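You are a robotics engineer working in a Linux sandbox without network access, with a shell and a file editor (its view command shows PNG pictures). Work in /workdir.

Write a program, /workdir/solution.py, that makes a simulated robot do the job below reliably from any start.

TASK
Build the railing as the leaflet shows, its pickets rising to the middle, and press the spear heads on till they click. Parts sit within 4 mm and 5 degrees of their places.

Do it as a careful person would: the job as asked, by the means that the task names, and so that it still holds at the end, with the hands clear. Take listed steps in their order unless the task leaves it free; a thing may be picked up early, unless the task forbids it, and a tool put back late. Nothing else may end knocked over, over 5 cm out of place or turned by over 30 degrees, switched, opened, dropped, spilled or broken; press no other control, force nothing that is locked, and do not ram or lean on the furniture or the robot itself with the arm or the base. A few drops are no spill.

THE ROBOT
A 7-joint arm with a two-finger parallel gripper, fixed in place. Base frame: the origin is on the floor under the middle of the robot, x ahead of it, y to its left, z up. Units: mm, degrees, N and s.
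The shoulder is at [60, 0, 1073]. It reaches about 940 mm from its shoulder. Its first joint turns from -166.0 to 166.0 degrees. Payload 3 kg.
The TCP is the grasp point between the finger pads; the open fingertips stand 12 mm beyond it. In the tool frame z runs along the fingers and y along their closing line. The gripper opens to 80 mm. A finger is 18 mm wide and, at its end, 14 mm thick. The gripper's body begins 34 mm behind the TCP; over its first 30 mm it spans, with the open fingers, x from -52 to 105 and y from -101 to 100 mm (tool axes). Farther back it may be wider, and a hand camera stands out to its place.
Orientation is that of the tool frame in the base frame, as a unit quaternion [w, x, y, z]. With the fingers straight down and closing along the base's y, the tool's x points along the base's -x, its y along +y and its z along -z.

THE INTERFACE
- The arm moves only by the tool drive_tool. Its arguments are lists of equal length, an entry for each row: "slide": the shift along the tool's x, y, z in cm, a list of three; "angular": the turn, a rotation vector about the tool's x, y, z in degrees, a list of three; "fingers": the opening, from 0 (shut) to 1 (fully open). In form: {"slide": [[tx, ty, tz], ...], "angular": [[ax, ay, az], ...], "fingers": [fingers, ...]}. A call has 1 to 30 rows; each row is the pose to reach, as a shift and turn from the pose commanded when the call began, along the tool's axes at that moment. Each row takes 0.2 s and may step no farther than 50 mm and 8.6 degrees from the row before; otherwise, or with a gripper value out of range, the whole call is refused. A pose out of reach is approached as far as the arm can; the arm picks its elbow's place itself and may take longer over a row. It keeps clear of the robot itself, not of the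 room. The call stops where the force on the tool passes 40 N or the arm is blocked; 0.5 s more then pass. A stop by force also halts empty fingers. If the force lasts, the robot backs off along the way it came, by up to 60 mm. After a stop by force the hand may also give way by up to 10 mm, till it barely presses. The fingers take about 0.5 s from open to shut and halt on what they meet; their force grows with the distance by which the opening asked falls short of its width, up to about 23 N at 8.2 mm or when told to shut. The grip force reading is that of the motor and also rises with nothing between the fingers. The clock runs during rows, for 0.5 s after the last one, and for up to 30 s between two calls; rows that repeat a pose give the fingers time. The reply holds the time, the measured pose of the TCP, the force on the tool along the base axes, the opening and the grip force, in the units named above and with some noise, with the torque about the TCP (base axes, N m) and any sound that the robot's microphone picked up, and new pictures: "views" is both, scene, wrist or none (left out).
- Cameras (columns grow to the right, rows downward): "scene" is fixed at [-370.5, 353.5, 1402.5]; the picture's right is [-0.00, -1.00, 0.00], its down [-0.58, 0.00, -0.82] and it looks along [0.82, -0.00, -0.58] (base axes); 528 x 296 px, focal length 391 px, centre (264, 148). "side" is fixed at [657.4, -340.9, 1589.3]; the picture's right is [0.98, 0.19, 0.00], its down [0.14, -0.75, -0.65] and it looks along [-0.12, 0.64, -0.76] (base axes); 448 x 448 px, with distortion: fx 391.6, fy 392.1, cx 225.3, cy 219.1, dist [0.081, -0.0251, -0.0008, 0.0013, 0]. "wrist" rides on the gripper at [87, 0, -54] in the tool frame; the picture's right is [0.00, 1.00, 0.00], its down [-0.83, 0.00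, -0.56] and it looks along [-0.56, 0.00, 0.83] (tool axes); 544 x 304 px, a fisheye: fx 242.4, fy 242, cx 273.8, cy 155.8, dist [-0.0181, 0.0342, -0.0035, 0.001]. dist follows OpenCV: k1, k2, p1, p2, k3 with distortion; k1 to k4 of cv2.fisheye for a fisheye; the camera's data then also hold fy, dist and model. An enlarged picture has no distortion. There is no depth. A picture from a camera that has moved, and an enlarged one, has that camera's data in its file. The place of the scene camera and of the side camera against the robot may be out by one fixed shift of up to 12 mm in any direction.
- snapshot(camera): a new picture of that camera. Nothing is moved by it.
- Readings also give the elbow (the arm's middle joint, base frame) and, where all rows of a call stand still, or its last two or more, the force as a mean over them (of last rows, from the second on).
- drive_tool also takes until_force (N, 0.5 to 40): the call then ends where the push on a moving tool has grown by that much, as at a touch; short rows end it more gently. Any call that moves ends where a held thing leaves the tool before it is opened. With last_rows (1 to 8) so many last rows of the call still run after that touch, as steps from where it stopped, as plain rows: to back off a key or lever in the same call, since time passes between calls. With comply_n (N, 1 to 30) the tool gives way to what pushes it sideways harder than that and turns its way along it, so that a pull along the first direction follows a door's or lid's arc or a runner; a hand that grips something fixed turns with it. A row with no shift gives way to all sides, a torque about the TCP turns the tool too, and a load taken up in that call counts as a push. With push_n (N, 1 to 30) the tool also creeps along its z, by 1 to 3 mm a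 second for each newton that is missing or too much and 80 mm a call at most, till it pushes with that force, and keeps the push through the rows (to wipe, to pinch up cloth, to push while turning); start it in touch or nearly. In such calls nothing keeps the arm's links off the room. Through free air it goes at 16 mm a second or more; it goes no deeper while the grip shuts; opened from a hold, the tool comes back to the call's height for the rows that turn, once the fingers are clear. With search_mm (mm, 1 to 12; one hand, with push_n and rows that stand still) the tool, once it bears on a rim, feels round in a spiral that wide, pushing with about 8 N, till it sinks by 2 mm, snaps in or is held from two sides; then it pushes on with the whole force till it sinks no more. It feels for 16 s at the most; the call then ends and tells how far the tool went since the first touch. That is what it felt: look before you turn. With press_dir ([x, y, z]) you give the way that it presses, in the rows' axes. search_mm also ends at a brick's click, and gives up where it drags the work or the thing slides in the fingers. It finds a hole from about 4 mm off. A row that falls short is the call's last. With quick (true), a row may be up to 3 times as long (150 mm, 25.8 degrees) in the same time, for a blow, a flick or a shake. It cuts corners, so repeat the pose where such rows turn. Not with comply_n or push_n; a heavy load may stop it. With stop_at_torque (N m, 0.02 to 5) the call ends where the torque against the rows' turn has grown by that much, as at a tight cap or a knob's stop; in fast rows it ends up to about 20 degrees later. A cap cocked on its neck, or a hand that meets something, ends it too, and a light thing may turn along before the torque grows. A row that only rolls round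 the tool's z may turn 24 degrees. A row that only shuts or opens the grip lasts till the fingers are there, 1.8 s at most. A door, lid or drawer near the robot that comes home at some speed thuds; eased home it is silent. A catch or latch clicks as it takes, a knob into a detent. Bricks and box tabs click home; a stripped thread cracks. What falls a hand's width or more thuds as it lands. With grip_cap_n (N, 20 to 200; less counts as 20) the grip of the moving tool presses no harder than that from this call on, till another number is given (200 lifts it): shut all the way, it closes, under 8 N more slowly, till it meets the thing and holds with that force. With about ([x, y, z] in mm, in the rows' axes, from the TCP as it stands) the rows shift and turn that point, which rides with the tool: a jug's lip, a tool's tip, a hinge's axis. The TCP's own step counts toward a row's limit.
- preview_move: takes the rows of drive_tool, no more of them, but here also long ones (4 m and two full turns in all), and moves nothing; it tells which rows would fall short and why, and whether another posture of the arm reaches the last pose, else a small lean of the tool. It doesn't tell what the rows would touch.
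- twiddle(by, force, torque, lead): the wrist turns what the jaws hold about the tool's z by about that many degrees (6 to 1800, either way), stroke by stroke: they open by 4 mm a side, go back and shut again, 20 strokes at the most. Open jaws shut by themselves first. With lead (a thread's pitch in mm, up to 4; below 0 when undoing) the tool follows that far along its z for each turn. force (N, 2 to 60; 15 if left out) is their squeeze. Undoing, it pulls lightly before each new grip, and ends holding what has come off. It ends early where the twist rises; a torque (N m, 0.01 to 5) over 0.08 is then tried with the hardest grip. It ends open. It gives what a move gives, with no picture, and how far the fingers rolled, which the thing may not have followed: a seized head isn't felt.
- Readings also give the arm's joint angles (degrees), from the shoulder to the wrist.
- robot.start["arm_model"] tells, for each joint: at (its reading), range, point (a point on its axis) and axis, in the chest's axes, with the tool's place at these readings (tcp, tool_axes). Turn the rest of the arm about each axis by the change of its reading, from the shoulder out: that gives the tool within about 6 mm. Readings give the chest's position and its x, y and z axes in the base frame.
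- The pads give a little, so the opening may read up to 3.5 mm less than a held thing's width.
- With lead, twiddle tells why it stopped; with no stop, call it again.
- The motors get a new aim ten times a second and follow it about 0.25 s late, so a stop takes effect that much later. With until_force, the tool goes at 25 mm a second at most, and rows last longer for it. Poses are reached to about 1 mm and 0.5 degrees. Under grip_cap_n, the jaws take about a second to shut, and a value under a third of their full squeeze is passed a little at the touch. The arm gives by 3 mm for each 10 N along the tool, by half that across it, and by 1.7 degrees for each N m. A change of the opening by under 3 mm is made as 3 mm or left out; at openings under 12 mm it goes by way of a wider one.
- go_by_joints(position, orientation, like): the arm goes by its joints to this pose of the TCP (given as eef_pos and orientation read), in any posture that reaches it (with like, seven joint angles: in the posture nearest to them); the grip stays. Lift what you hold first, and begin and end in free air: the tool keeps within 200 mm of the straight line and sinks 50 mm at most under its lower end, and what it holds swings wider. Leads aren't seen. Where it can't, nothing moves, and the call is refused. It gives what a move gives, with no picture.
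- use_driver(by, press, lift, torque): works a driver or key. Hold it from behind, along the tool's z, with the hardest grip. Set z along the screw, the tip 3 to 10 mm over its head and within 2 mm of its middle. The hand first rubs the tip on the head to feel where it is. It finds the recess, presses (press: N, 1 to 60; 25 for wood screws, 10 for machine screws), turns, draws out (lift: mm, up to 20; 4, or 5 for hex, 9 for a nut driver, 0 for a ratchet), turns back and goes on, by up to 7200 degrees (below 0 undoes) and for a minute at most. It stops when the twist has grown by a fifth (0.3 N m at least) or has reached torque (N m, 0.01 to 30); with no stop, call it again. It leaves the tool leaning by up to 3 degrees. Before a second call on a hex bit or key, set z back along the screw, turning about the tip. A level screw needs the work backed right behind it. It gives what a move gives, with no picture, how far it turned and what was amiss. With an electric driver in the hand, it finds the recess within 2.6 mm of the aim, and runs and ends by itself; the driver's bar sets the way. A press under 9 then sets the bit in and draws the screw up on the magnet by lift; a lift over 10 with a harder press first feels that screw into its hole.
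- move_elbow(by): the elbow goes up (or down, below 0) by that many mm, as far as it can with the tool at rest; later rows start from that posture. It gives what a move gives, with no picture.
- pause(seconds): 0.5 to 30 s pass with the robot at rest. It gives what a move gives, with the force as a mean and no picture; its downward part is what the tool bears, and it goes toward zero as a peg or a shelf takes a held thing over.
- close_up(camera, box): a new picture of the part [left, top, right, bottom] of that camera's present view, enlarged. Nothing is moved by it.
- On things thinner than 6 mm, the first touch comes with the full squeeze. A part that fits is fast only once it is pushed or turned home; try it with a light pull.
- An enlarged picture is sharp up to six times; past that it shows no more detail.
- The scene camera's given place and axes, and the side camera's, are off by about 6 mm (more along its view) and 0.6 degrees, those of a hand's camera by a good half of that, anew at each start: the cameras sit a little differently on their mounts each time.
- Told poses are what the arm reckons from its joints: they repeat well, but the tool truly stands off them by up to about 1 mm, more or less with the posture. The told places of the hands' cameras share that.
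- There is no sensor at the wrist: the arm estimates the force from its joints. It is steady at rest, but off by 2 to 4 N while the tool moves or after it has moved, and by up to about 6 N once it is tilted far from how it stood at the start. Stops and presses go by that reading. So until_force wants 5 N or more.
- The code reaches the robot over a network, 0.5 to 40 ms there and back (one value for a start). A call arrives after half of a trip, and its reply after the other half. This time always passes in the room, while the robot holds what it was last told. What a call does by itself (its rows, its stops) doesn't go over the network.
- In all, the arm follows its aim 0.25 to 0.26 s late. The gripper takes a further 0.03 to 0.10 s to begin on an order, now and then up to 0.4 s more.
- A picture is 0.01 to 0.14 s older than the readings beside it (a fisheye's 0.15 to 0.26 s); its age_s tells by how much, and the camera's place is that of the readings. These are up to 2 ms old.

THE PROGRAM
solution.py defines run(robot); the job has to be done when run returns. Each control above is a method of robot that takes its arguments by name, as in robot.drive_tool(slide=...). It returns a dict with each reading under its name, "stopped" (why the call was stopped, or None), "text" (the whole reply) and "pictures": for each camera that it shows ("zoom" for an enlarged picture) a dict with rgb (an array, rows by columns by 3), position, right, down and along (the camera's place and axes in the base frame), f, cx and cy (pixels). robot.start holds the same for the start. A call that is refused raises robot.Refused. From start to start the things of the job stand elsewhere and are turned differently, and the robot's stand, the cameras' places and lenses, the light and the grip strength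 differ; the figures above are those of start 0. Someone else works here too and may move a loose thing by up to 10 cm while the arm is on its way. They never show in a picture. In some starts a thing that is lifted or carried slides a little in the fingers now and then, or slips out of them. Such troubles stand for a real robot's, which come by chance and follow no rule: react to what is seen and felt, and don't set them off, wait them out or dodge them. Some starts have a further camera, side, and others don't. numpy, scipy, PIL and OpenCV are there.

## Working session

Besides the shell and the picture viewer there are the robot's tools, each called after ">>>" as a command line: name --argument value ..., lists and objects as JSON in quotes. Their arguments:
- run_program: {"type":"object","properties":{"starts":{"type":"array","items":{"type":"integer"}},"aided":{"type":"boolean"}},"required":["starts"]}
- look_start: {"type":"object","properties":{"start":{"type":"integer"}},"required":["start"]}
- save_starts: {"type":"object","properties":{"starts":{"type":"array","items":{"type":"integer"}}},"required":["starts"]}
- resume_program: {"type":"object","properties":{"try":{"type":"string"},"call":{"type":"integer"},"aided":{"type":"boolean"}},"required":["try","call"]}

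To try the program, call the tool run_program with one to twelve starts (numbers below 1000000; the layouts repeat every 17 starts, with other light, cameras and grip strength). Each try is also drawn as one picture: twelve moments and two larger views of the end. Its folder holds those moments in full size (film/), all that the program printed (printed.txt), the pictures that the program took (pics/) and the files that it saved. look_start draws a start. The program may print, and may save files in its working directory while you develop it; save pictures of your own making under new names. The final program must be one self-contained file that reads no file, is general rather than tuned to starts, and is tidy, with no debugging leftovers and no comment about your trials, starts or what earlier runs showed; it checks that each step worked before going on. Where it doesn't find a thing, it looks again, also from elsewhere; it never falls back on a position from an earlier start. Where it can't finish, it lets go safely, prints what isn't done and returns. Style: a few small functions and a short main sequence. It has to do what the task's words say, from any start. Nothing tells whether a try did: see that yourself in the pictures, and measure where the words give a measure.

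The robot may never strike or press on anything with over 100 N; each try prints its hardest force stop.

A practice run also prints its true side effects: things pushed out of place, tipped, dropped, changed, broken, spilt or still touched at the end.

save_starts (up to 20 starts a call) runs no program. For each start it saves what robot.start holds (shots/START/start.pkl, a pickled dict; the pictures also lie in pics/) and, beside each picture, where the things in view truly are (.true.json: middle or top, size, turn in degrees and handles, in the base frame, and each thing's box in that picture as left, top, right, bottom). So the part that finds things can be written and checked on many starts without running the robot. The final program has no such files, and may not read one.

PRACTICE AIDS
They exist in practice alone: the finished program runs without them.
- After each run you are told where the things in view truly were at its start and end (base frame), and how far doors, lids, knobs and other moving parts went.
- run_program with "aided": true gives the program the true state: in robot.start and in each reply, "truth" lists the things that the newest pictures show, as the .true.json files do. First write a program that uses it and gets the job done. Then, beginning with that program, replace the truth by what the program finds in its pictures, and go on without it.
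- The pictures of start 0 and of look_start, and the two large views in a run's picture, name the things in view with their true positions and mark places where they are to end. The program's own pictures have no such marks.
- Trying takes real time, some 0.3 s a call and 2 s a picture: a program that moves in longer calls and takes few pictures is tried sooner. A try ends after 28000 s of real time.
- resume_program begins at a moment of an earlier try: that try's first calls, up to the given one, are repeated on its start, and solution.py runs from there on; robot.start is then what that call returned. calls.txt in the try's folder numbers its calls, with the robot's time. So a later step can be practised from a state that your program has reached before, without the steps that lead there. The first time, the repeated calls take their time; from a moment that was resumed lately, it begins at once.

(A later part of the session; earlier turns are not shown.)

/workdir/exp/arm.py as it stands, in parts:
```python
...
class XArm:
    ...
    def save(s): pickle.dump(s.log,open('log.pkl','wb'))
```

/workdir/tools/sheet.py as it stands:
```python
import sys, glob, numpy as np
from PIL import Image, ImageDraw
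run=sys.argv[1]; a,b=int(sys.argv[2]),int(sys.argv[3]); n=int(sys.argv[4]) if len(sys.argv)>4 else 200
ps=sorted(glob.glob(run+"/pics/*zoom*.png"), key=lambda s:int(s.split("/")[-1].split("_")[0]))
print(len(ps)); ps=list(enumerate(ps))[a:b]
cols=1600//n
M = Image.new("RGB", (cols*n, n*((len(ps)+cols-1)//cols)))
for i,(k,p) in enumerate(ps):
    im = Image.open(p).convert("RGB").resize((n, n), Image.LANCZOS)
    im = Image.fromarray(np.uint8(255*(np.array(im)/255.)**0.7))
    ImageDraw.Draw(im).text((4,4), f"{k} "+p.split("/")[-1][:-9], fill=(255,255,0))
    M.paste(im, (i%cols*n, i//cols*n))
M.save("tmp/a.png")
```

>>> run_program --starts '[176,178,179,180,181,182,190,192]'

```text
start 176: the program ran to its end; ended at 941 s after 545 calls; force stops 0; side effects: none; picture: runs/045_start176/film.png
truly, at the start (base frame, mm): bottom rail middle [466.0, 570.0, 759.0], turned 47.0 degrees; short picket middle [339.0, 789.0, 830.0], turned -68.0 degrees; medium picket middle [386.0, 672.0, 840.0], turned -68.0 degrees; long picket middle [324.0, 828.0, 850.0], turned -68.0 degrees; medium picket middle [355.0, 750.0, 840.0], turned -68.0 degrees; short picket middle [371.0, 711.0, 830.0], turned -68.0 degrees; cast collar middle [242.0, 669.0, 765.0], turned 129.0 degrees; cast collar middle [225.0, 490.0, 765.0], turned 4.0 degrees; cast collar middle [130.0, 515.0, 765.0], turned -95.0 degrees; channel rail middle [374.0, 352.0, 759.0], turned -51.0 degrees; flat rail middle [330.0, 317.0, 756.0], turned -51.0 degrees; iron ring middle [622.0, 198.0, 774.0], turned -55.0 degrees; iron ring middle [667.0, 230.0, 774.0], turned -55.0 degrees; iron ring middle [670.0, 129.0, 774.0], turned -55.0 degrees; iron ring middle [715.0, 161.0, 774.0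], turned -55.0 degrees; spear head middle [653.0, 340.0, 749.0], turned 22.0 degrees
truly, at the end (base frame, mm): bottom rail middle [466.0, 570.0, 759.0], turned 47.0 degrees; short picket middle [379.0, 476.0, 837.0], turned -133.0 degrees; medium picket middle [510.0, 617.0, 847.0], turned -133.0 degrees; long picket middle [466.0, 570.0, 857.0], turned -133.0 degrees; medium picket middle [422.0, 523.0, 847.0], turned -133.0 degrees; short picket middle [553.0, 664.0, 837.0], turned -133.0 degrees; cast collar middle [553.0, 664.0, 803.0], turned 47.0 degrees; cast collar middle [379.0, 476.0, 803.0], turned 46.0 degrees; cast collar middle [466.0, 571.0, 803.0], turned 137.0 degrees; channel rail middle [466.0, 571.0, 833.0], turned -133.0 degrees; flat rail middle [466.0, 570.0, 887.0], turned -133.0 degrees; iron ring middle [487.0, 593.0, 859.0], turned -133.0 degrees; iron ring middle [532.0, 641.0, 859.0], turned 47.0 degrees; iron ring middle [400.0, 501.0, 859.0], turned -133.0 degrees; iron ring middle [444.0, 546.0, 859.0], turned 47.0 degrees; spear head middle [466.0, 570.0, 971.0], turned -43.0 degrees

start 178: the program ran to its end; ended at 972 s after 551 calls; force stops 0; side effects: none; picture: runs/045_start178/film.png
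truly, at the start (base frame, mm): bottom rail middle [386.0, 490.0, 759.0], turned -49.0 degrees; short picket middle [229.0, 838.0, 830.0], turned -45.0 degrees; medium picket middle [318.0, 749.0, 840.0], turned -45.0 degrees; long picket middle [199.0, 868.0, 850.0], turned -45.0 degrees; medium picket middle [258.0, 808.0, 840.0], turned -45.0 degrees; short picket middle [288.0, 779.0, 830.0], turned -45.0 degrees; cast collar middle [156.0, 779.0, 765.0], turned 95.0 degrees; cast collar middle [207.0, 644.0, 765.0], turned -54.0 degrees; cast collar middle [70.0, 562.0, 765.0], turned 148.0 degrees; channel rail middle [237.0, 461.0, 759.0], turned -46.0 degrees; flat rail middle [196.0, 422.0, 756.0], turned -46.0 degrees; iron ring middle [604.0, 395.0, 774.0], turned -67.0 degrees; iron ring middle [656.0, 417.0, 774.0], turned -67.0 degrees; iron ring middle [637.0, 318.0, 774.0], turned -67.0 degrees; iron ring middle [688.0, 339.0, 774.0], turned -67.0 degrees; spear head middle [477.0, 265.0, 749.0], turned 21.0 degrees
truly, at the end (base frame, mm): bottom rail middle [386.0, 490.0, 759.0], turned -49.0 degrees; short picket middle [471.0, 394.0, 837.0], turned 41.0 degrees; medium picket middle [344.0, 538.0, 847.0], turned 41.0 degrees; long picket middle [387.0, 490.0, 857.0], turned 41.0 degrees; medium picket middle [429.0, 442.0, 847.0], turned 41.0 degrees; short picket middle [302.0, 586.0, 837.0], turned -49.0 degrees; cast collar middle [471.0, 394.0, 803.0], turned -139.0 degrees; cast collar middle [386.0, 490.0, 803.0], turned -139.0 degrees; cast collar middle [302.0, 586.0, 803.0], turned 40.0 degrees; channel rail middle [386.0, 491.0, 833.0], turned 131.0 degrees; flat rail middle [387.0, 490.0, 887.0], turned -49.0 degrees; iron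 ring middle [407.0, 466.0, 859.0], turned 131.0 degrees; iron ring middle [451.0, 418.0, 859.0], turned 132.0 degrees; iron ring middle [325.0, 562.0, 859.0], turned -48.0 degrees; iron ring middle [367.0, 514.0, 859.0], turned 131.0 degrees; spear head middle [471.0, 393.0, 931.0], turned -49.0 degrees

start 179: the program ran to its end; ended at 1003 s after 570 calls; force stops 0; side effects: none; picture: runs/045_start179/film.png
truly, at the start (base frame, mm): bottom rail middle [583.0, 164.0, 759.0], turned -88.0 degrees; short picket middle [615.0, 604.0, 830.0], turned -111.0 degrees; medium picket middle [570.0, 486.0, 840.0], turned -111.0 degrees; long picket middle [630.0, 643.0, 850.0], turned -111.0 degrees; medium picket middle [600.0, 565.0, 840.0], turned -111.0 degrees; short picket middle [585.0, 525.0, 830.0], turned -111.0 degrees; cast collar middle [387.0, 520.0, 765.0], turned -6.0 degrees; cast collar middle [375.0, 423.0, 765.0], turned 40.0 degrees; cast collar middle [732.0, 249.0, 765.0], turned -148.0 degrees; channel rail middle [461.0, 208.0, 759.0], turned -93.0 degrees; flat rail middle [405.0, 211.0, 756.0], turned -93.0 degrees; iron ring middle [597.0, -62.0, 774.0], turned -87.0 degrees; iron ring middle [653.0, -58.0, 774.0], turned -87.0 degrees; iron ring middle [602.0, -145.0, 774.0], turned -87.0 degrees; iron ring middle [658.0, -142.0, 774.0], turned -87.0 degrees; spear head middle [715.0, 0.0, 749.0], turned 111.0 degrees
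truly, at the end (base frame, mm): bottom rail middle [583.0, 164.0, 759.0], turned -88.0 degrees; short picket middle [588.0, 36.0, 837.0], turned -88.0 degrees; medium picket middle [580.0, 228.0, 847.0], turned -178.0 degrees; long picket middle [582.0, 165.0, 857.0], turned -88.0 degrees; medium picket middle [585.0, 100.0, 847.0], turned -88.0 degrees; short picket middle [577.0, 292.0, 837.0], turned -178.0 degrees; cast collar middle [577.0, 292.0, 803.0], turned -88.0 degrees; cast collar middle [582.0, 164.0, 803.0], turned -87.0 degrees; cast collar middle [588.0, 36.0, 803.0], turned -88.0 degrees; channel rail middle [583.0, 165.0, 833.0], turned -88.0 degrees; flat rail middle [583.0, 164.0, 887.0], turned -87.0 degrees; iron ring middle [584.0, 133.0, 859.0], turned -88.0 degrees; iron ring middle [587.0, 68.0, 859.0], turned 92.0 degrees; iron ring middle [579.0, 261.0, 859.0], turned 92.0 degrees; iron ring middle [581.0, 197.0, 859.0], turned 92.0 degrees; spear head middle [582.0, 165.0, 971.0], turned -177.0 degrees

start 180: the program ran to its end; ended at 999 s after 589 calls; force stops 0; side effects: none; picture: runs/045_start180/film.png
truly, at the start (base frame, mm): bottom rail middle [731.0, 43.0, 759.0], turned 95.0 degrees; short picket middle [750.0, 420.0, 830.0], turned -77.0 degrees; medium picket middle [778.0, 297.0, 840.0], turned -77.0 degrees; long picket middle [740.0, 461.0, 850.0], turned -77.0 degrees; medium picket middle [759.0, 379.0, 840.0], turned -77.0 degrees; short picket middle [769.0, 338.0, 830.0], turned -77.0 degrees; cast collar middle [582.0, 558.0, 765.0], turned -80.0 degrees; cast collar middle [644.0, 332.0, 765.0], turned -103.0 degrees; cast collar middle [574.0, 467.0, 765.0], turned 149.0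 degrees; channel rail middle [532.0, 148.0, 759.0], turned -92.0 degrees; flat rail middle [476.0, 150.0, 756.0], turned -92.0 degrees; iron ring middle [689.0, -197.0, 774.0], turned -107.0 degrees; iron ring middle [743.0, -213.0, 774.0], turned -107.0 degrees; iron ring middle [665.0, -278.0, 774.0], turned -107.0 degrees; iron ring middle [719.0, -294.0, 774.0], turned -107.0 degrees; spear head middle [595.0, -4.0, 749.0], turned -30.0 degrees
truly, at the end (base frame, mm): bottom rail middle [731.0, 43.0, 759.0], turned 95.0 degrees; short picket middle [720.0, 171.0, 837.0], turned 5.0 degrees; medium picket middle [737.0, -21.0, 847.0], turned 5.0 degrees; long picket middle [731.0, 43.0, 857.0], turned 5.0 degrees; medium picket middle [725.0, 107.0, 847.0], turned -85.0 degrees; short picket middle [743.0, -84.0, 837.0], turned -85.0 degrees; cast collar middle [732.0, 43.0, 803.0], turned -175.0 degrees; cast collar middle [719.0, 171.0, 803.0], turned -175.0 degrees; cast collar middle [743.0, -85.0, 803.0], turned 95.0 degrees; channel rail middle [731.0, 43.0, 833.0], turned -85.0 degrees; flat rail middle [732.0, 43.0, 887.0], turned -85.0 degrees; iron ring middle [735.0, 12.0, 859.0], turned 95.0 degrees; iron ring middle [728.0, 75.0, 859.0], turned -85.0 degrees; iron ring middle [740.0, -53.0, 859.0], turned -85.0 degrees; iron ring middle [722.0, 138.0, 859.0], turned -85.0 degrees; spear head middle [737.0, -20.0, 951.0], turned -175.0 degrees

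start 181: the program ran to its end; ended at 1036 s after 603 calls; force stops 0; side effects: none; picture: runs/045_start181/film.png
truly, at the start (base frame, mm): bottom rail middle [558.0, 582.0, 759.0], turned -137.0 degrees; short picket middle [315.0, 710.0, 830.0], turned -58.0 degrees; medium picket middle [383.0, 603.0, 840.0], turned -58.0 degrees; long picket middle [293.0, 745.0, 850.0], turned -58.0 degrees; medium picket middle [338.0, 674.0, 840.0], turned -58.0 degrees; short picket middle [360.0, 639.0, 830.0], turned -58.0 degrees; cast collar middle [188.0, 626.0, 765.0], turned -72.0 degrees; cast collar middle [277.0, 546.0, 765.0], turned 16.0 degrees; cast collar middle [433.0, 744.0, 765.0], turned 77.0 degrees; channel rail middle [467.0, 374.0, 759.0], turned -47.0 degrees; flat rail middle [426.0, 336.0, 756.0], turned -47.0 degrees; iron ring middle [757.0, 307.0, 774.0], turned -45.0 degrees; iron ring middle [796.0, 346.0, 774.0], turned -45.0 degrees; iron ring middle [816.0, 247.0, 774.0], turned -45.0 degrees; iron ring middle [856.0, 287.0, 774.0], turned -45.0 degrees; spear head middle [623.0, 98.0, 749.0], turned 137.0 degrees
truly, at the end (base frame, mm): bottom rail middle [558.0, 581.0, 759.0], turned -137.0 degrees; short picket middle [465.0, 494.0, 837.0], turned -137.0 degrees; medium picket middle [605.0, 625.0, 847.0], turned -137.0 degrees; long picket middle [558.0, 582.0, 857.0], turned -48.0 degrees; medium picket middle [512.0, 538.0, 847.0], turned -137.0 degrees; short picket middle [652.0, 670.0, 837.0], turned -47.0 degrees; cast collar middle [652.0, 670.0, 803.0], turned -46.0 degrees; cast collar middle [559.0, 582.0, 803.0], turned -140.0 degrees; cast collar middle [465.0, 494.0, 803.0], turned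 134.0 degrees; channel rail middle [559.0, 582.0, 833.0], turned -137.0 degrees; flat rail middle [559.0, 582.0, 887.0], turned -137.0 degrees; iron ring middle [629.0, 648.0, 859.0], turned 43.0 degrees; iron ring middle [536.0, 560.0, 859.0], turned 43.0 degrees; iron ring middle [581.0, 603.0, 859.0], turned -138.0 degrees; iron ring middle [489.0, 517.0, 859.0], turned -136.0 degrees; spear head middle [652.0, 670.0, 931.0], turned -137.0 degrees

start 182: the program ran to its end; ended at 1101 s after 641 calls; force stops 0; side effects: none; picture: runs/045_start182/film.png
truly, at the start (base frame, mm): bottom rail middle [527.0, 486.0, 759.0], turned -45.0 degrees; short picket middle [304.0, 731.0, 830.0], turned -61.0 degrees; medium picket middle [366.0, 621.0, 840.0], turned -61.0 degrees; long picket middle [283.0, 768.0, 850.0], turned -61.0 degrees; medium picket middle [325.0, 694.0, 840.0], turned -61.0 degrees; short picket middle [345.0, 658.0, 830.0], turned -61.0 degrees; cast collar middle [604.0, 697.0, 765.0], turned -51.0 degrees; cast collar middle [185.0, 538.0, 765.0], turned 117.0 degrees; cast collar middle [162.0, 627.0, 765.0], turned 160.0 degrees; channel rail middle [460.0, 340.0, 759.0], turned -25.0 degrees; flat rail middle [435.0, 290.0, 756.0], turned -25.0 degrees; iron ring middle [671.0, 331.0, 774.0], turned -49.0 degrees; iron ring middle [713.0, 368.0, 774.0], turned -49.0 degrees; iron ring middle [726.0, 268.0, 774.0], turned -49.0 degrees; iron ring middle [768.0, 305.0, 774.0], turned -49.0 degrees; spear head middle [641.0, 52.0, 749.0], turned 171.0 degrees
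truly, at the end (base frame, mm): bottom rail middle [527.0, 486.0, 759.0], turned -45.0 degrees; short picket middle [617.0, 395.0, 837.0], turned 135.0 degrees; medium picket middle [482.0, 532.0, 847.0], turned -136.0 degrees; long picket middle [527.0, 486.0, 857.0], turned -136.0 degrees; medium picket middle [572.0, 441.0, 847.0], turned -45.0 degrees; short picket middle [437.0, 577.0, 837.0], turned -136.0 degrees; cast collar middle [527.0, 486.0, 803.0], turned -136.0 degrees; cast collar middle [617.0, 395.0, 803.0], turned 135.0 degrees; cast collar middle [437.0, 577.0, 803.0], turned 135.0 degrees; channel rail middle [527.0, 486.0, 833.0], turned 135.0 degrees; flat rail middle [527.0, 486.0, 887.0], turned 135.0 degrees; iron ring middle [594.0, 419.0, 859.0], turned -45.0 degrees; iron ring middle [551.0, 463.0, 859.0], turned 135.0 degrees; iron ring middle [459.0, 554.0, 859.0], turned -46.0 degrees; iron ring middle [505.0, 510.0, 859.0], turned 135.0 degrees; spear head middle [617.0, 395.0, 931.0], turned -45.0 degrees

start 190: the program ran to its end; ended at 996 s after 584 calls; force stops 0; side effects: none; picture: runs/045_start190/film.png
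truly, at the start (base frame, mm): bottom rail middle [398.0, 490.0, 759.0], turned -41.0 degrees; short picket middle [185.0, 744.0, 830.0], turned -43.0 degrees; medium picket middle [278.0, 659.0, 840.0], turned -43.0 degrees; long picket middle [155.0, 772.0, 850.0], turned -43.0 degrees; medium picket middle [216.0, 716.0, 840.0], turned -43.0 degrees; short picket middle [247.0, 687.0, 830.0], turned -43.0 degrees; cast collar middle [52.0, 687.0, 765.0], turned 111.0 degrees; cast collar middle [271.0, 777.0, 765.0], turned 71.0 degrees; cast collar middle [52.0, 573.0, 765.0], turned -142.0 degrees; channel rail middle [296.0, 428.0, 759.0], turned -43.0 degrees; flat rail middle [258.0, 387.0, 756.0], turned -43.0 degrees; iron ring middle [620.0, 276.0, 774.0], turned -38.0 degrees; iron ring middle [655.0, 320.0, 774.0], turned -38.0 degrees; iron ring middle [686.0, 224.0, 774.0], turned -38.0 degrees; iron ring middle [721.0, 268.0, 774.0], turned -38.0 degrees; spear head middle [571.0, 540.0, 749.0], turned 146.0 degrees
truly, at the end (base frame, mm): bottom rail middle [398.0, 490.0, 759.0], turned -41.0 degrees; short picket middle [494.0, 406.0, 837.0], turned -131.0 degrees; medium picket middle [350.0, 532.0, 847.0], turned -41.0 degrees; long picket middle [397.0, 490.0, 857.0], turned 139.0 degrees; medium picket middle [446.0, 448.0, 847.0], turned -41.0 degrees; short picket middle [301.0, 575.0, 837.0], turned -132.0 degrees; cast collar middle [302.0, 574.0, 803.0], turned 47.0 degrees; cast collar middle [494.0, 406.0, 803.0], turned -131.0 degrees; cast collar middle [398.0, 490.0, 803.0], turned -132.0 degrees; channel rail middle [398.0, 491.0, 833.0], turned -41.0 degrees; flat rail middle [398.0, 491.0, 887.0], turned -41.0 degrees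; iron ring middle [373.0, 512.0, 859.0], turned 139.0 degrees; iron ring middle [472.0, 427.0, 859.0], turned -41.0 degrees; iron ring middle [325.0, 553.0, 859.0], turned 139.0 degrees; iron ring middle [421.0, 469.0, 859.0], turned 139.0 degrees; spear head middle [301.0, 575.0, 931.0], turned 138.0 degrees

start 192: the program ran to its end; ended at 958 s after 561 calls; force stops 0; side effects: none; picture: runs/045_start192/film.png
truly, at the start (base frame, mm): bottom rail middle [534.0, 480.0, 759.0], turned 150.0 degrees; short picket middle [292.0, 726.0, 830.0], turned -45.0 degrees; medium picket middle [381.0, 637.0, 840.0], turned -45.0 degrees; long picket middle [262.0, 756.0, 850.0], turned -45.0 degrees; medium picket middle [322.0, 697.0, 840.0], turned -45.0 degrees; short picket middle [351.0, 667.0, 830.0], turned -45.0 degrees; cast collar middle [250.0, 446.0, 765.0], turned 2.0 degrees; cast collar middle [267.0, 604.0, 765.0], turned -79.0 degrees; cast collar middle [583.0, 723.0, 765.0], turned -163.0 degrees; channel rail middle [458.0, 344.0, 759.0], turned -42.0 degrees; flat rail middle [421.0, 302.0, 756.0], turned -42.0 degrees; iron ring middle [763.0, 262.0, 774.0], turned -78.0 degrees; iron ring middle [818.0, 274.0, 774.0], turned -78.0 degrees; iron ring middle [781.0, 180.0, 774.0], turned -78.0 degrees; iron ring middle [836.0, 192.0, 774.0], turned -78.0 degrees; spear head middle [590.0, 171.0, 749.0], turned 121.0 degrees
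truly, at the end (base frame, mm): bottom rail middle [534.0, 480.0, 759.0], turned 150.0 degrees; short picket middle [423.0, 543.0, 837.0], turned -30.0 degrees; medium picket middle [590.0, 449.0, 847.0], turned -30.0 degrees; long picket middle [534.0, 480.0, 857.0], turned -119.0 degrees; medium picket middle [479.0, 512.0, 847.0], turned 60.0 degrees; short picket middle [646.0, 417.0, 837.0], turned -29.0 degrees; cast collar middle [422.0, 543.0, 803.0], turned -29.0 degrees; cast collar middle [534.0, 480.0, 803.0], turned 151.0 degrees; cast collar middle [646.0, 417.0, 803.0], turned 60.0 degrees; channel rail middle [535.0, 481.0, 833.0], turned 150.0 degrees; flat rail middle [535.0, 481.0, 887.0], turned -29.0 degrees; iron ring middle [563.0, 465.0, 859.0], turned 150.0 degrees; iron ring middle [452.0, 528.0, 859.0], turned -29.0 degrees; iron ring middle [618.0, 434.0, 859.0], turned -29.0 degrees; iron ring middle [507.0, 496.0, 859.0], turned -29.0 degrees; spear head middle [534.0, 480.0, 971.0], turned -119.0 degrees
```

```bash
cd /workdir; wc -c runs/045_start*/printed.txt; cat runs/045_start*/printed.txt; cat tools/last.py; rm -f tmp/a.png; python tools/last.py 'runs/045_start*'; cp tmp/a.png tmp/last045.png; python tools/last.py 'runs/044_start*'; cp tmp/a.png tmp/last044.png
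```

```text
0 runs/045_start176/printed.txt
0 runs/045_start178/printed.txt
0 runs/045_start179/printed.txt
0 runs/045_start180/printed.txt
0 runs/045_start181/printed.txt
0 runs/045_start182/printed.txt
0 runs/045_start190/printed.txt
0 runs/045_start192/printed.txt
0 total
import sys, glob, numpy as np
from PIL import Image, ImageDraw
runs = sorted(glob.glob(sys.argv[1]))
n = 400
cols = 4
M = Image.new("RGB", (cols*n, n*((len(runs)+cols-1)//cols)))
for i, r in enumerate(runs):
    p = sorted(glob.glob(r+"/pics/*zoom*.png"), key=lambda s:int(s.split("/")[-1].split("_")[0]))[-1]
    im = Image.open(p).convert("RGB").resize((n, n), Image.LANCZOS)
    im = Image.fromarray(np.uint8(255*(np.array(im)/255.)**0.7))
    ImageDraw.Draw(im).text((4,4), r.split("/")[-1]+" "+p.split("/")[-1], fill=(255,255,0))
    M.paste(im, (i%cols*n, i//cols*n))
M.save("tmp/a.png")
```

View /workdir/tmp/last045.png

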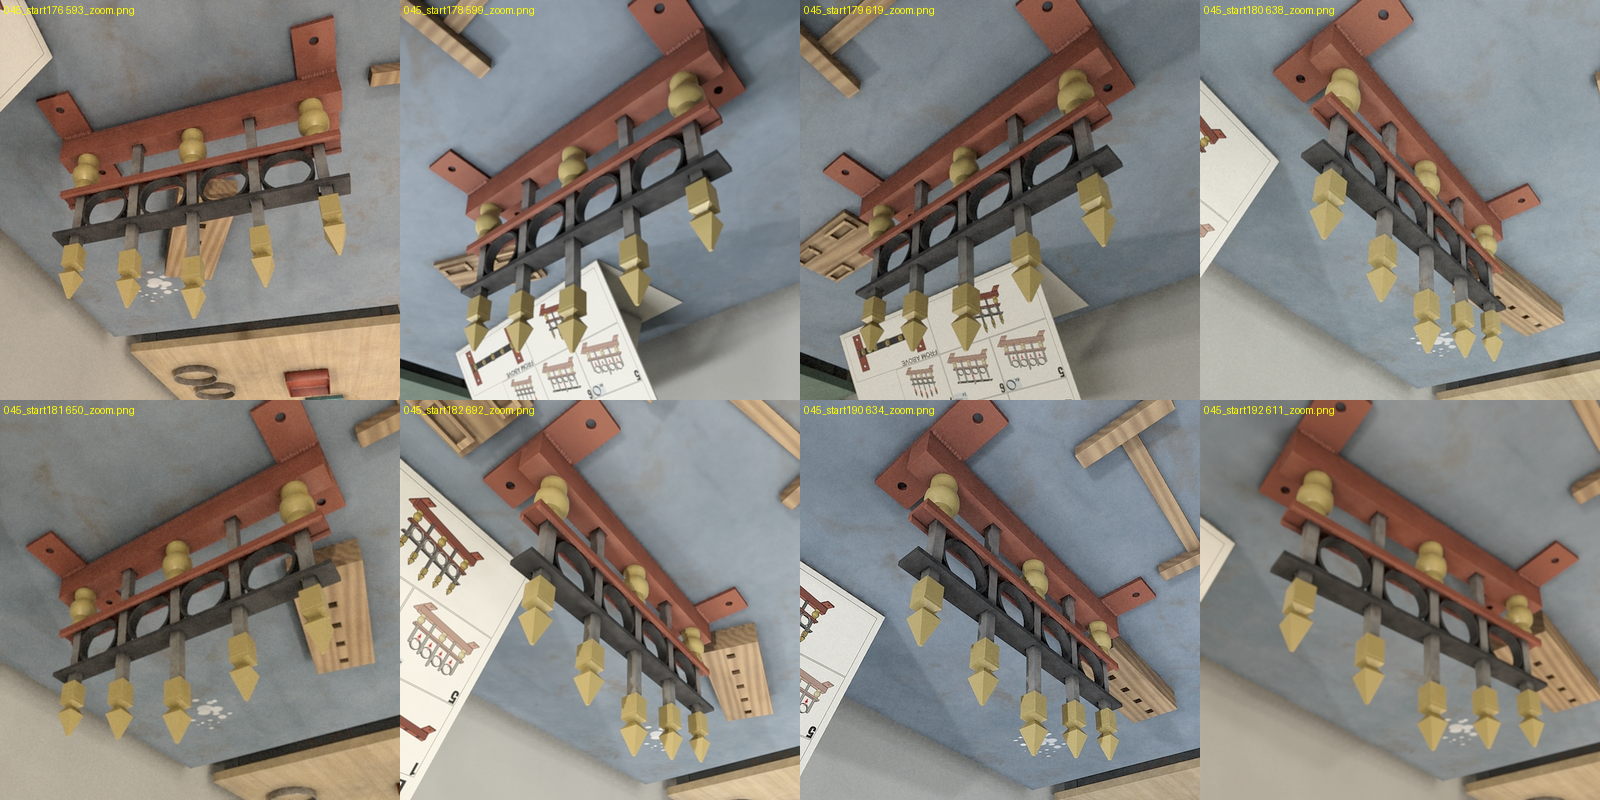

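View /workdir/tmp/last044.png

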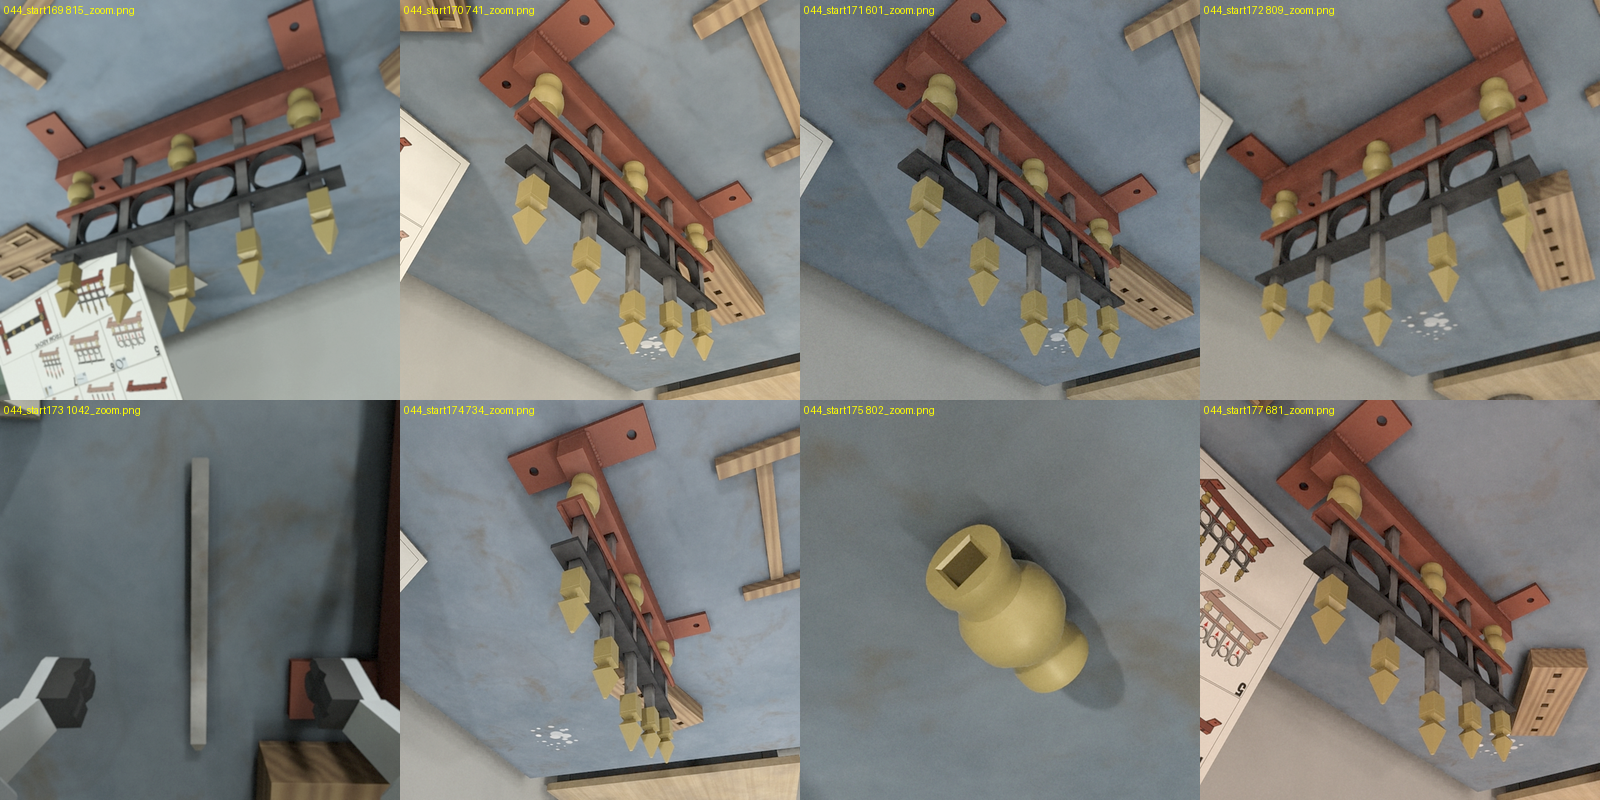

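```bash
cd /workdir; cmp solution.py runs/045_start192/solution.py && echo same; python - <<'E'
import glob,os,time,collections
b=collections.defaultdict(list)
for d in sorted(glob.glob('runs/0*')):
    fs=[f for f in glob.glob(d+'/*')+glob.glob(d+'/pics/*')]
    if not fs: continue
    ts=[os.path.getmtime(f) for f in fs]
    n=len(open(d+'/calls.txt').readlines()) if os.path.exists(d+'/calls.txt') else 0
    b[d[5:8]].append((min(ts),max(ts),n))
for k,v in b.items():
    print(k,len(v),time.strftime('%H:%M',time.gmtime(min(x[0] for x in v))),time.strftime('%H:%M',time.gmtime(max(x[1] for x in v))),[x[2] for x in v])
E
```

```text
same
002 1 00:00 12:57 [15]
004 1 00:00 13:03 [20]
005 1 00:00 13:06 [66]
006 1 00:00 13:16 [74]
007 2 00:00 13:21 [200, 14]
008 1 00:00 13:26 [64]
009 12 00:00 13:33 [20, 20, 20, 20, 20, 20, 20, 20, 20, 20, 20, 20]
010 5 00:00 13:34 [20, 20, 20, 20, 20]
011 4 00:00 13:56 [37, 37, 37, 37]
012 9 00:00 14:44 [34, 34, 34, 34, 34, 34, 34, 34, 34]
013 8 00:00 14:45 [34, 34, 34, 34, 34, 34, 34, 34]
014 2 00:00 16:35 [349, 112]
015 1 00:00 16:48 [112]
016 4 00:00 17:16 [799, 548, 514, 639]
017 12 00:00 18:39 [703, 562, 570, 602, 577, 602, 541, 661, 926, 0, 767, 0]
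018 12 00:00 19:25 [0, 0, 141, 141, 0, 0, 152, 0, 151, 0, 145, 144]
019 8 00:00 21:02 [280, 517, 431, 889, 186, 587, 646, 797]
020 8 00:00 23:02 [622, 689, 535, 703, 686, 580, 540, 594]
021 1 00:00 23:17 [519]
022 8 00:00 01:19 [446, 797, 723, 601, 340, 768, 977, 255]
023 2 00:00 01:40 [158, 140]
024 8 00:00 02:12 [533, 627, 525, 549, 544, 635, 582, 546]
026 1 00:00 02:27 [316]
027 1 00:00 02:35 [442]
028 1 00:00 02:44 [401]
029 1 00:00 02:46 [347]
030 1 00:00 02:49 [394]
031 1 00:00 02:55 [397]
032 1 00:00 02:59 [264]
033 8 00:00 03:34 [671, 559, 635, 213, 726, 758, 788, 653]
035 8 00:00 04:23 [766, 549, 579, 524, 529, 941, 534, 562]
036 8 00:00 05:02 [587, 671, 552, 588, 564, 555, 650, 558]
037 8 00:00 05:30 [652, 548, 632, 545, 577, 563, 596, 611]
038 8 00:00 06:27 [1150, 580, 648, 694, 695, 553, 532, 779]
039 2 00:00 06:50 [228, 206]
040 4 00:00 07:00 [150, 78, 77, 170]
041 8 00:00 08:03 [648, 601, 735, 762, 821, 1092, 845, 984]
042 8 00:00 08:49 [656, 630, 616, 632, 728, 594, 646, 304]
043 8 00:00 09:28 [550, 585, 576, 563, 673, 617, 574, 591]
044 8 00:00 10:23 [760, 688, 551, 754, 961, 681, 748, 635]
045 8 00:00 11:04 [545, 550, 570, 589, 601, 639, 584, 561]
```

>>> run_program --starts '[173]' --aided true

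```text
start 173: the program ran to its end; ended at 1173 s after 670 calls; force stops 0; side effects: none; picture: runs/046_start173/film.png
truly, at the start (base frame, mm): bottom rail middle [398.0, 490.0, 759.0], turned -41.0 degrees; short picket middle [185.0, 744.0, 830.0], turned -43.0 degrees; medium picket middle [278.0, 659.0, 840.0], turned -43.0 degrees; long picket middle [155.0, 772.0, 850.0], turned -43.0 degrees; medium picket middle [216.0, 716.0, 840.0], turned -43.0 degrees; short picket middle [247.0, 687.0, 830.0], turned -43.0 degrees; cast collar middle [52.0, 687.0, 765.0], turned 111.0 degrees; cast collar middle [271.0, 777.0, 765.0], turned 71.0 degrees; cast collar middle [52.0, 573.0, 765.0], turned -142.0 degrees; channel rail middle [296.0, 428.0, 759.0], turned -43.0 degrees; flat rail middle [258.0, 387.0, 756.0], turned -43.0 degrees; iron ring middle [620.0, 276.0, 774.0], turned -38.0 degrees; iron ring middle [655.0, 320.0, 774.0], turned -38.0 degrees; iron ring middle [686.0, 224.0, 774.0], turned -38.0 degrees; iron ring middle [721.0, 268.0, 774.0], turned -38.0 degrees; spear head middle [571.0, 540.0, 749.0], turned 146.0 degrees
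truly, at the end (base frame, mm): bottom rail middle [398.0, 490.0, 759.0], turned -41.0 degrees; short picket middle [494.0, 406.0, 837.0], turned -132.0 degrees; medium picket middle [349.0, 532.0, 847.0], turned -41.0 degrees; long picket middle [398.0, 490.0, 857.0], turned 139.0 degrees; medium picket middle [446.0, 448.0, 847.0], turned -41.0 degrees; short picket middle [301.0, 574.0, 837.0], turned -131.0 degrees; cast collar middle [301.0, 574.0, 803.0], turned 50.0 degrees; cast collar middle [494.0, 406.0, 803.0], turned -132.0 degrees; cast collar middle [398.0, 491.0, 803.0], turned -131.0 degrees; channel rail middle [398.0, 491.0, 833.0], turned -41.0 degrees; flat rail middle [399.0, 490.0, 887.0], turned -41.0 degrees; iron ring middle [374.0, 511.0, 859.0], turned 138.0 degrees; iron ring middle [472.0, 427.0, 859.0], turned -42.0 degrees; iron ring middle [326.0, 553.0, 859.0], turned 139.0 degrees; iron ring middle [422.0, 470.0, 859.0], turned 139.0 degrees; spear head middle [301.0, 574.0, 931.0], turned 139.0 degrees
```

```bash
cd /workdir; cat runs/046_start173/printed.txt; python tools/sheet.py runs/046_start173 19 31 400; cp tmp/a.png tmp/s046.png; python tools/last.py 'runs/046_start*'; sed -n 108,124p runs/046_start173/calls.txt
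```

```text
132
108 182.3 s go_by_joints
109 183.3 s pause
110 183.3 s close_up
111 184.9 s drive_tool
112 188.5 s drive_tool
113 189.8 s drive_tool
114 191.3 s drive_tool
115 192.4 s drive_tool
116 194.2 s go_by_joints
117 195.2 s pause
118 195.2 s close_up
119 197.7 s drive_tool
120 198.7 s pause
121 198.8 s close_up
122 200.3 s drive_tool
123 202.3 s drive_tool
124 203.5 s drive_tool
```

View /workdir/tmp/s046.png

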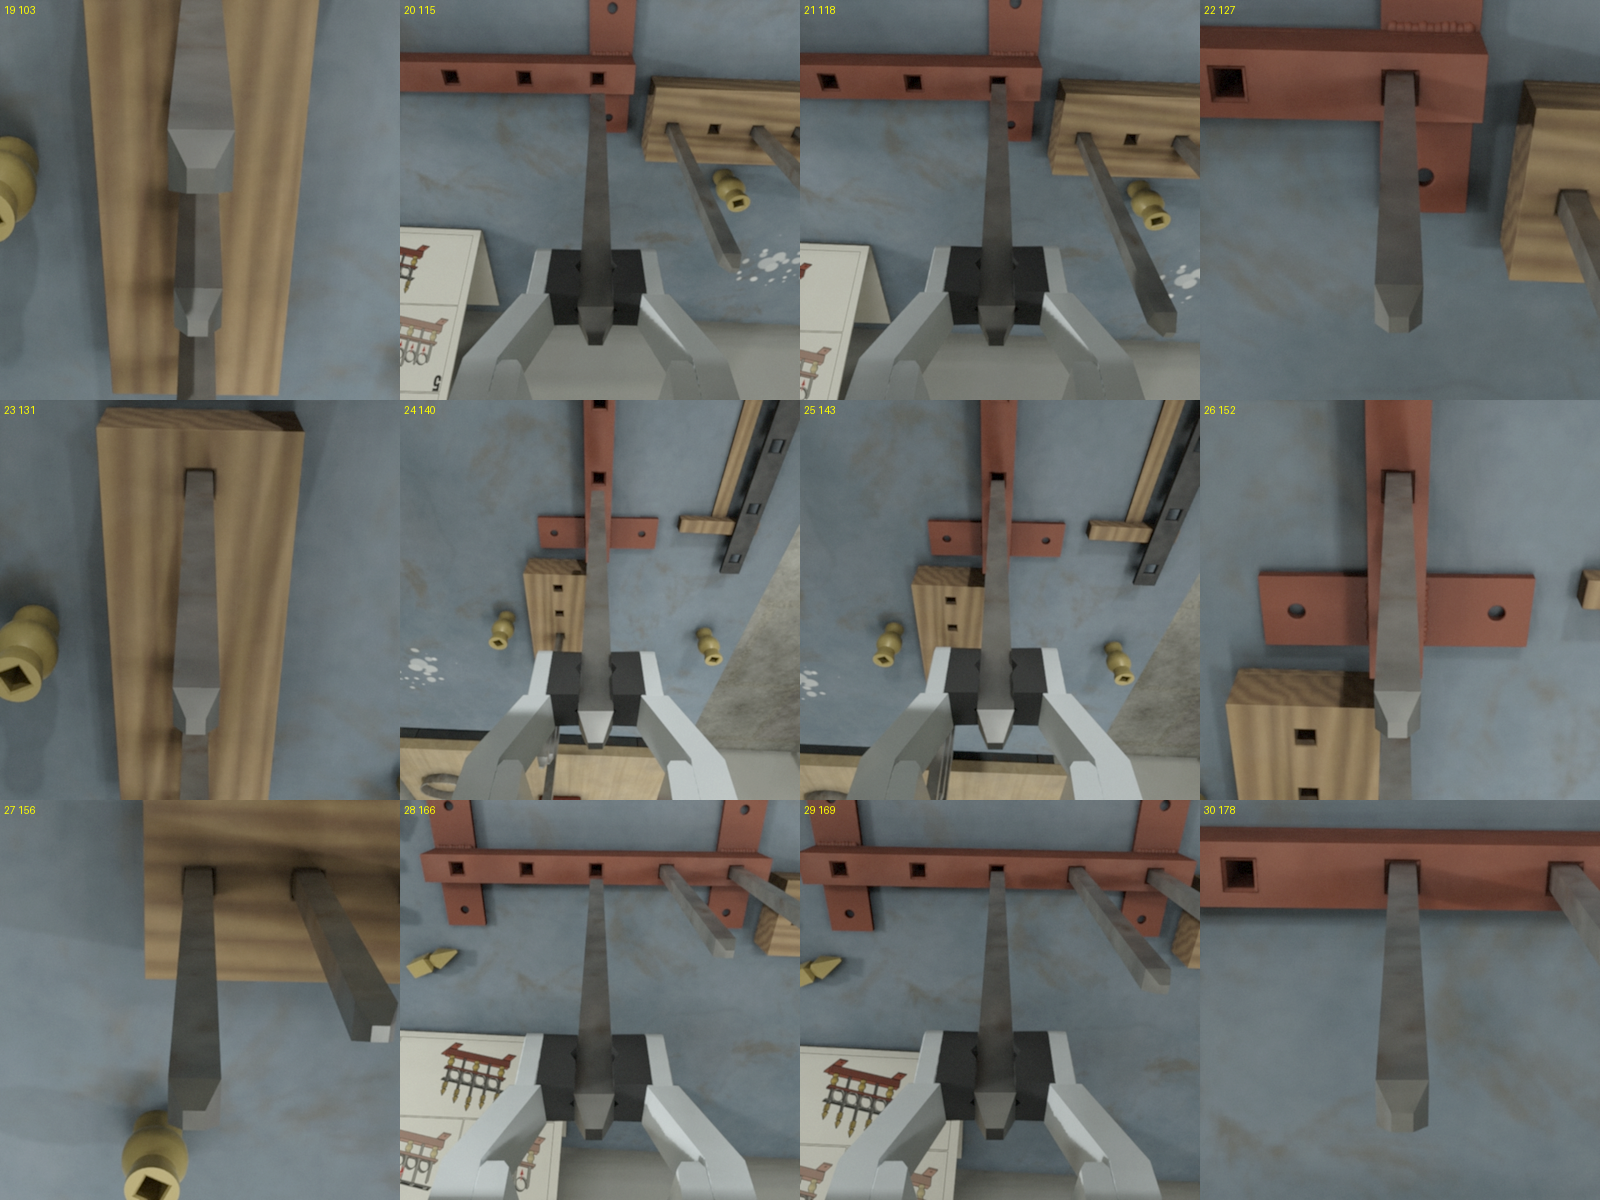

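View /workdir/tmp/a.png

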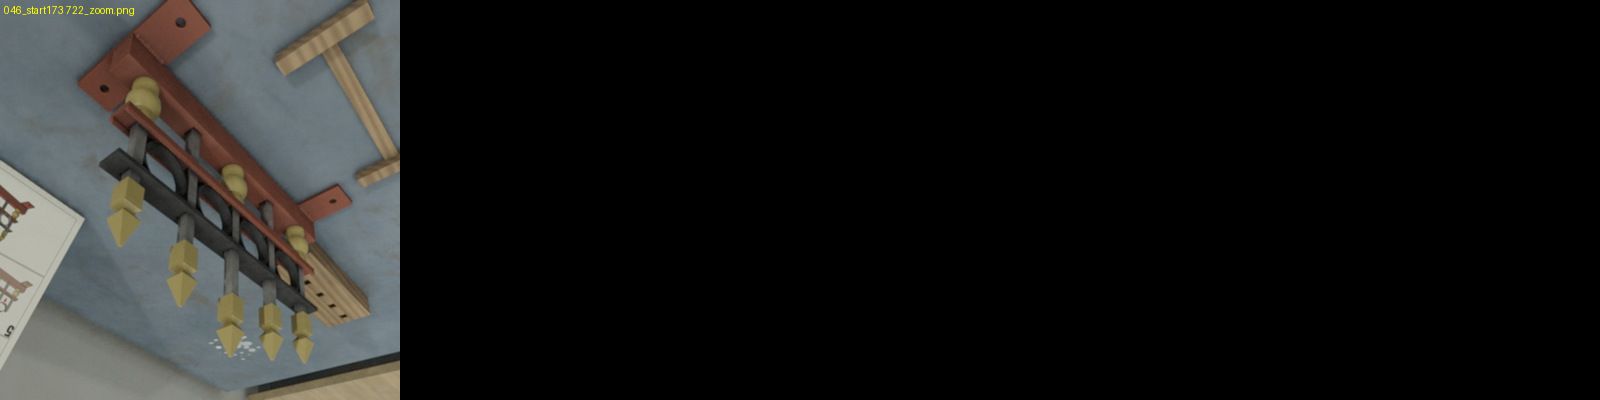

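```bash
cd /workdir; cmp solution.py runs/045_start192/solution.py && echo same; grep -n -i 'truth\|open(\|pickle\|DEV\|debug\|trial\|start [0-9]' solution.py; grep -n 'print(' solution.py; python - <<'E'
import glob,json,re,numpy as np
for d in ['runs/044_start177']+sorted(glob.glob('runs/045_start*')):
    ps=sorted(glob.glob(d+"/pics/*zoom*.json"), key=lambda s:int(s.split("/")[-1].split("_")[0]))
    J=[json.load(open(p)) for p in ps]; f0=J[0]['f']
    print(d,len(ps),'wide survey views after the first look-round:',[i for i,j in enumerate(J) if i>10 and abs(j['f']-f0)<0.05 and abs(j['cx']-J[0]['cx'])<.05 and abs(j['cy']-J[0]['cy'])<.05])
E
```

```text
same
1852:                print(f"The hand could not be taken away: {trouble}.")
1862:            print(f"Not confirmed: a {thing.kind.name} was not seen in its place at the end.")
1865:        print(f"Stopped because {trouble}. Not done: {', '.join(left) or 'the railing'}.")
runs/044_start177 118 wide survey views after the first look-round: [12, 13, 14, 15, 16, 17, 18, 19, 20]
runs/045_start176 103 wide survey views after the first look-round: []
runs/045_start178 102 wide survey views after the first look-round: []
runs/045_start179 112 wide survey views after the first look-round: [38, 39, 40, 41, 42, 43, 44, 45, 46]
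runs/045_start180 113 wide survey views after the first look-round: []
runs/045_start181 118 wide survey views after the first look-round: [33, 34, 35, 36, 37, 38, 39, 40, 41]
runs/045_start182 121 wide survey views after the first look-round: [87, 88, 89, 90, 91, 92, 93, 94, 95]
runs/045_start190 107 wide survey views after the first look-round: []
runs/045_start192 106 wide survey views after the first look-round: []
```

```bash
cd /workdir; python - <<'E'
import glob,numpy as np
from PIL import Image, ImageDraw
rows=[('runs/044_start177',12),('runs/045_start179',38),('runs/045_start181',33),('runs/045_start182',87)]
n=230; M=Image.new('RGB',(7*n,4*n))
for r,(d,k) in enumerate(rows):
    ps=sorted(glob.glob(d+"/pics/*zoom*.png"), key=lambda s:int(s.split("/")[-1].split("_")[0]))
    for c,i in enumerate([k-4,k-3,k-2,k-1,k+9,k+10,k+11]):
        im=Image.open(ps[i]).convert('RGB').resize((n,n),Image.LANCZOS); im=Image.fromarray(np.uint8(255*(np.array(im)/255.)**.7))
        ImageDraw.Draw(im).text((4,4),f"{d[-3:]} #{i} {ps[i].split('/')[-1][:-9]}",fill=(255,255,0)); M.paste(im,(c*n,r*n))
M.save('tmp/a.png')
E
```

```text
(no output)
```

View /workdir/tmp/a.png

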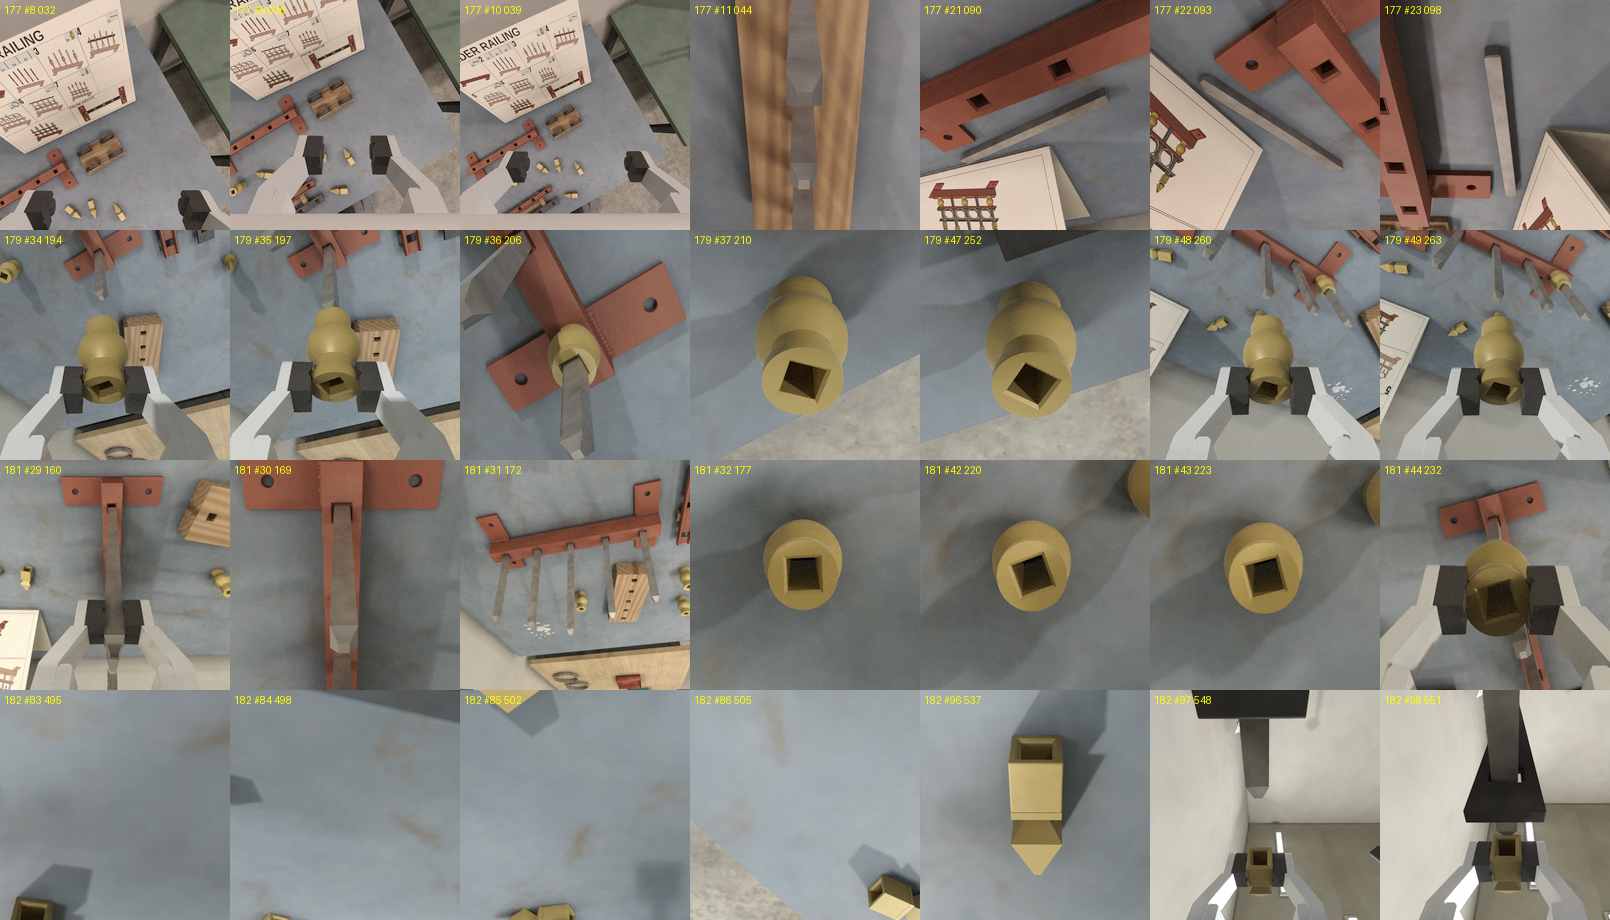

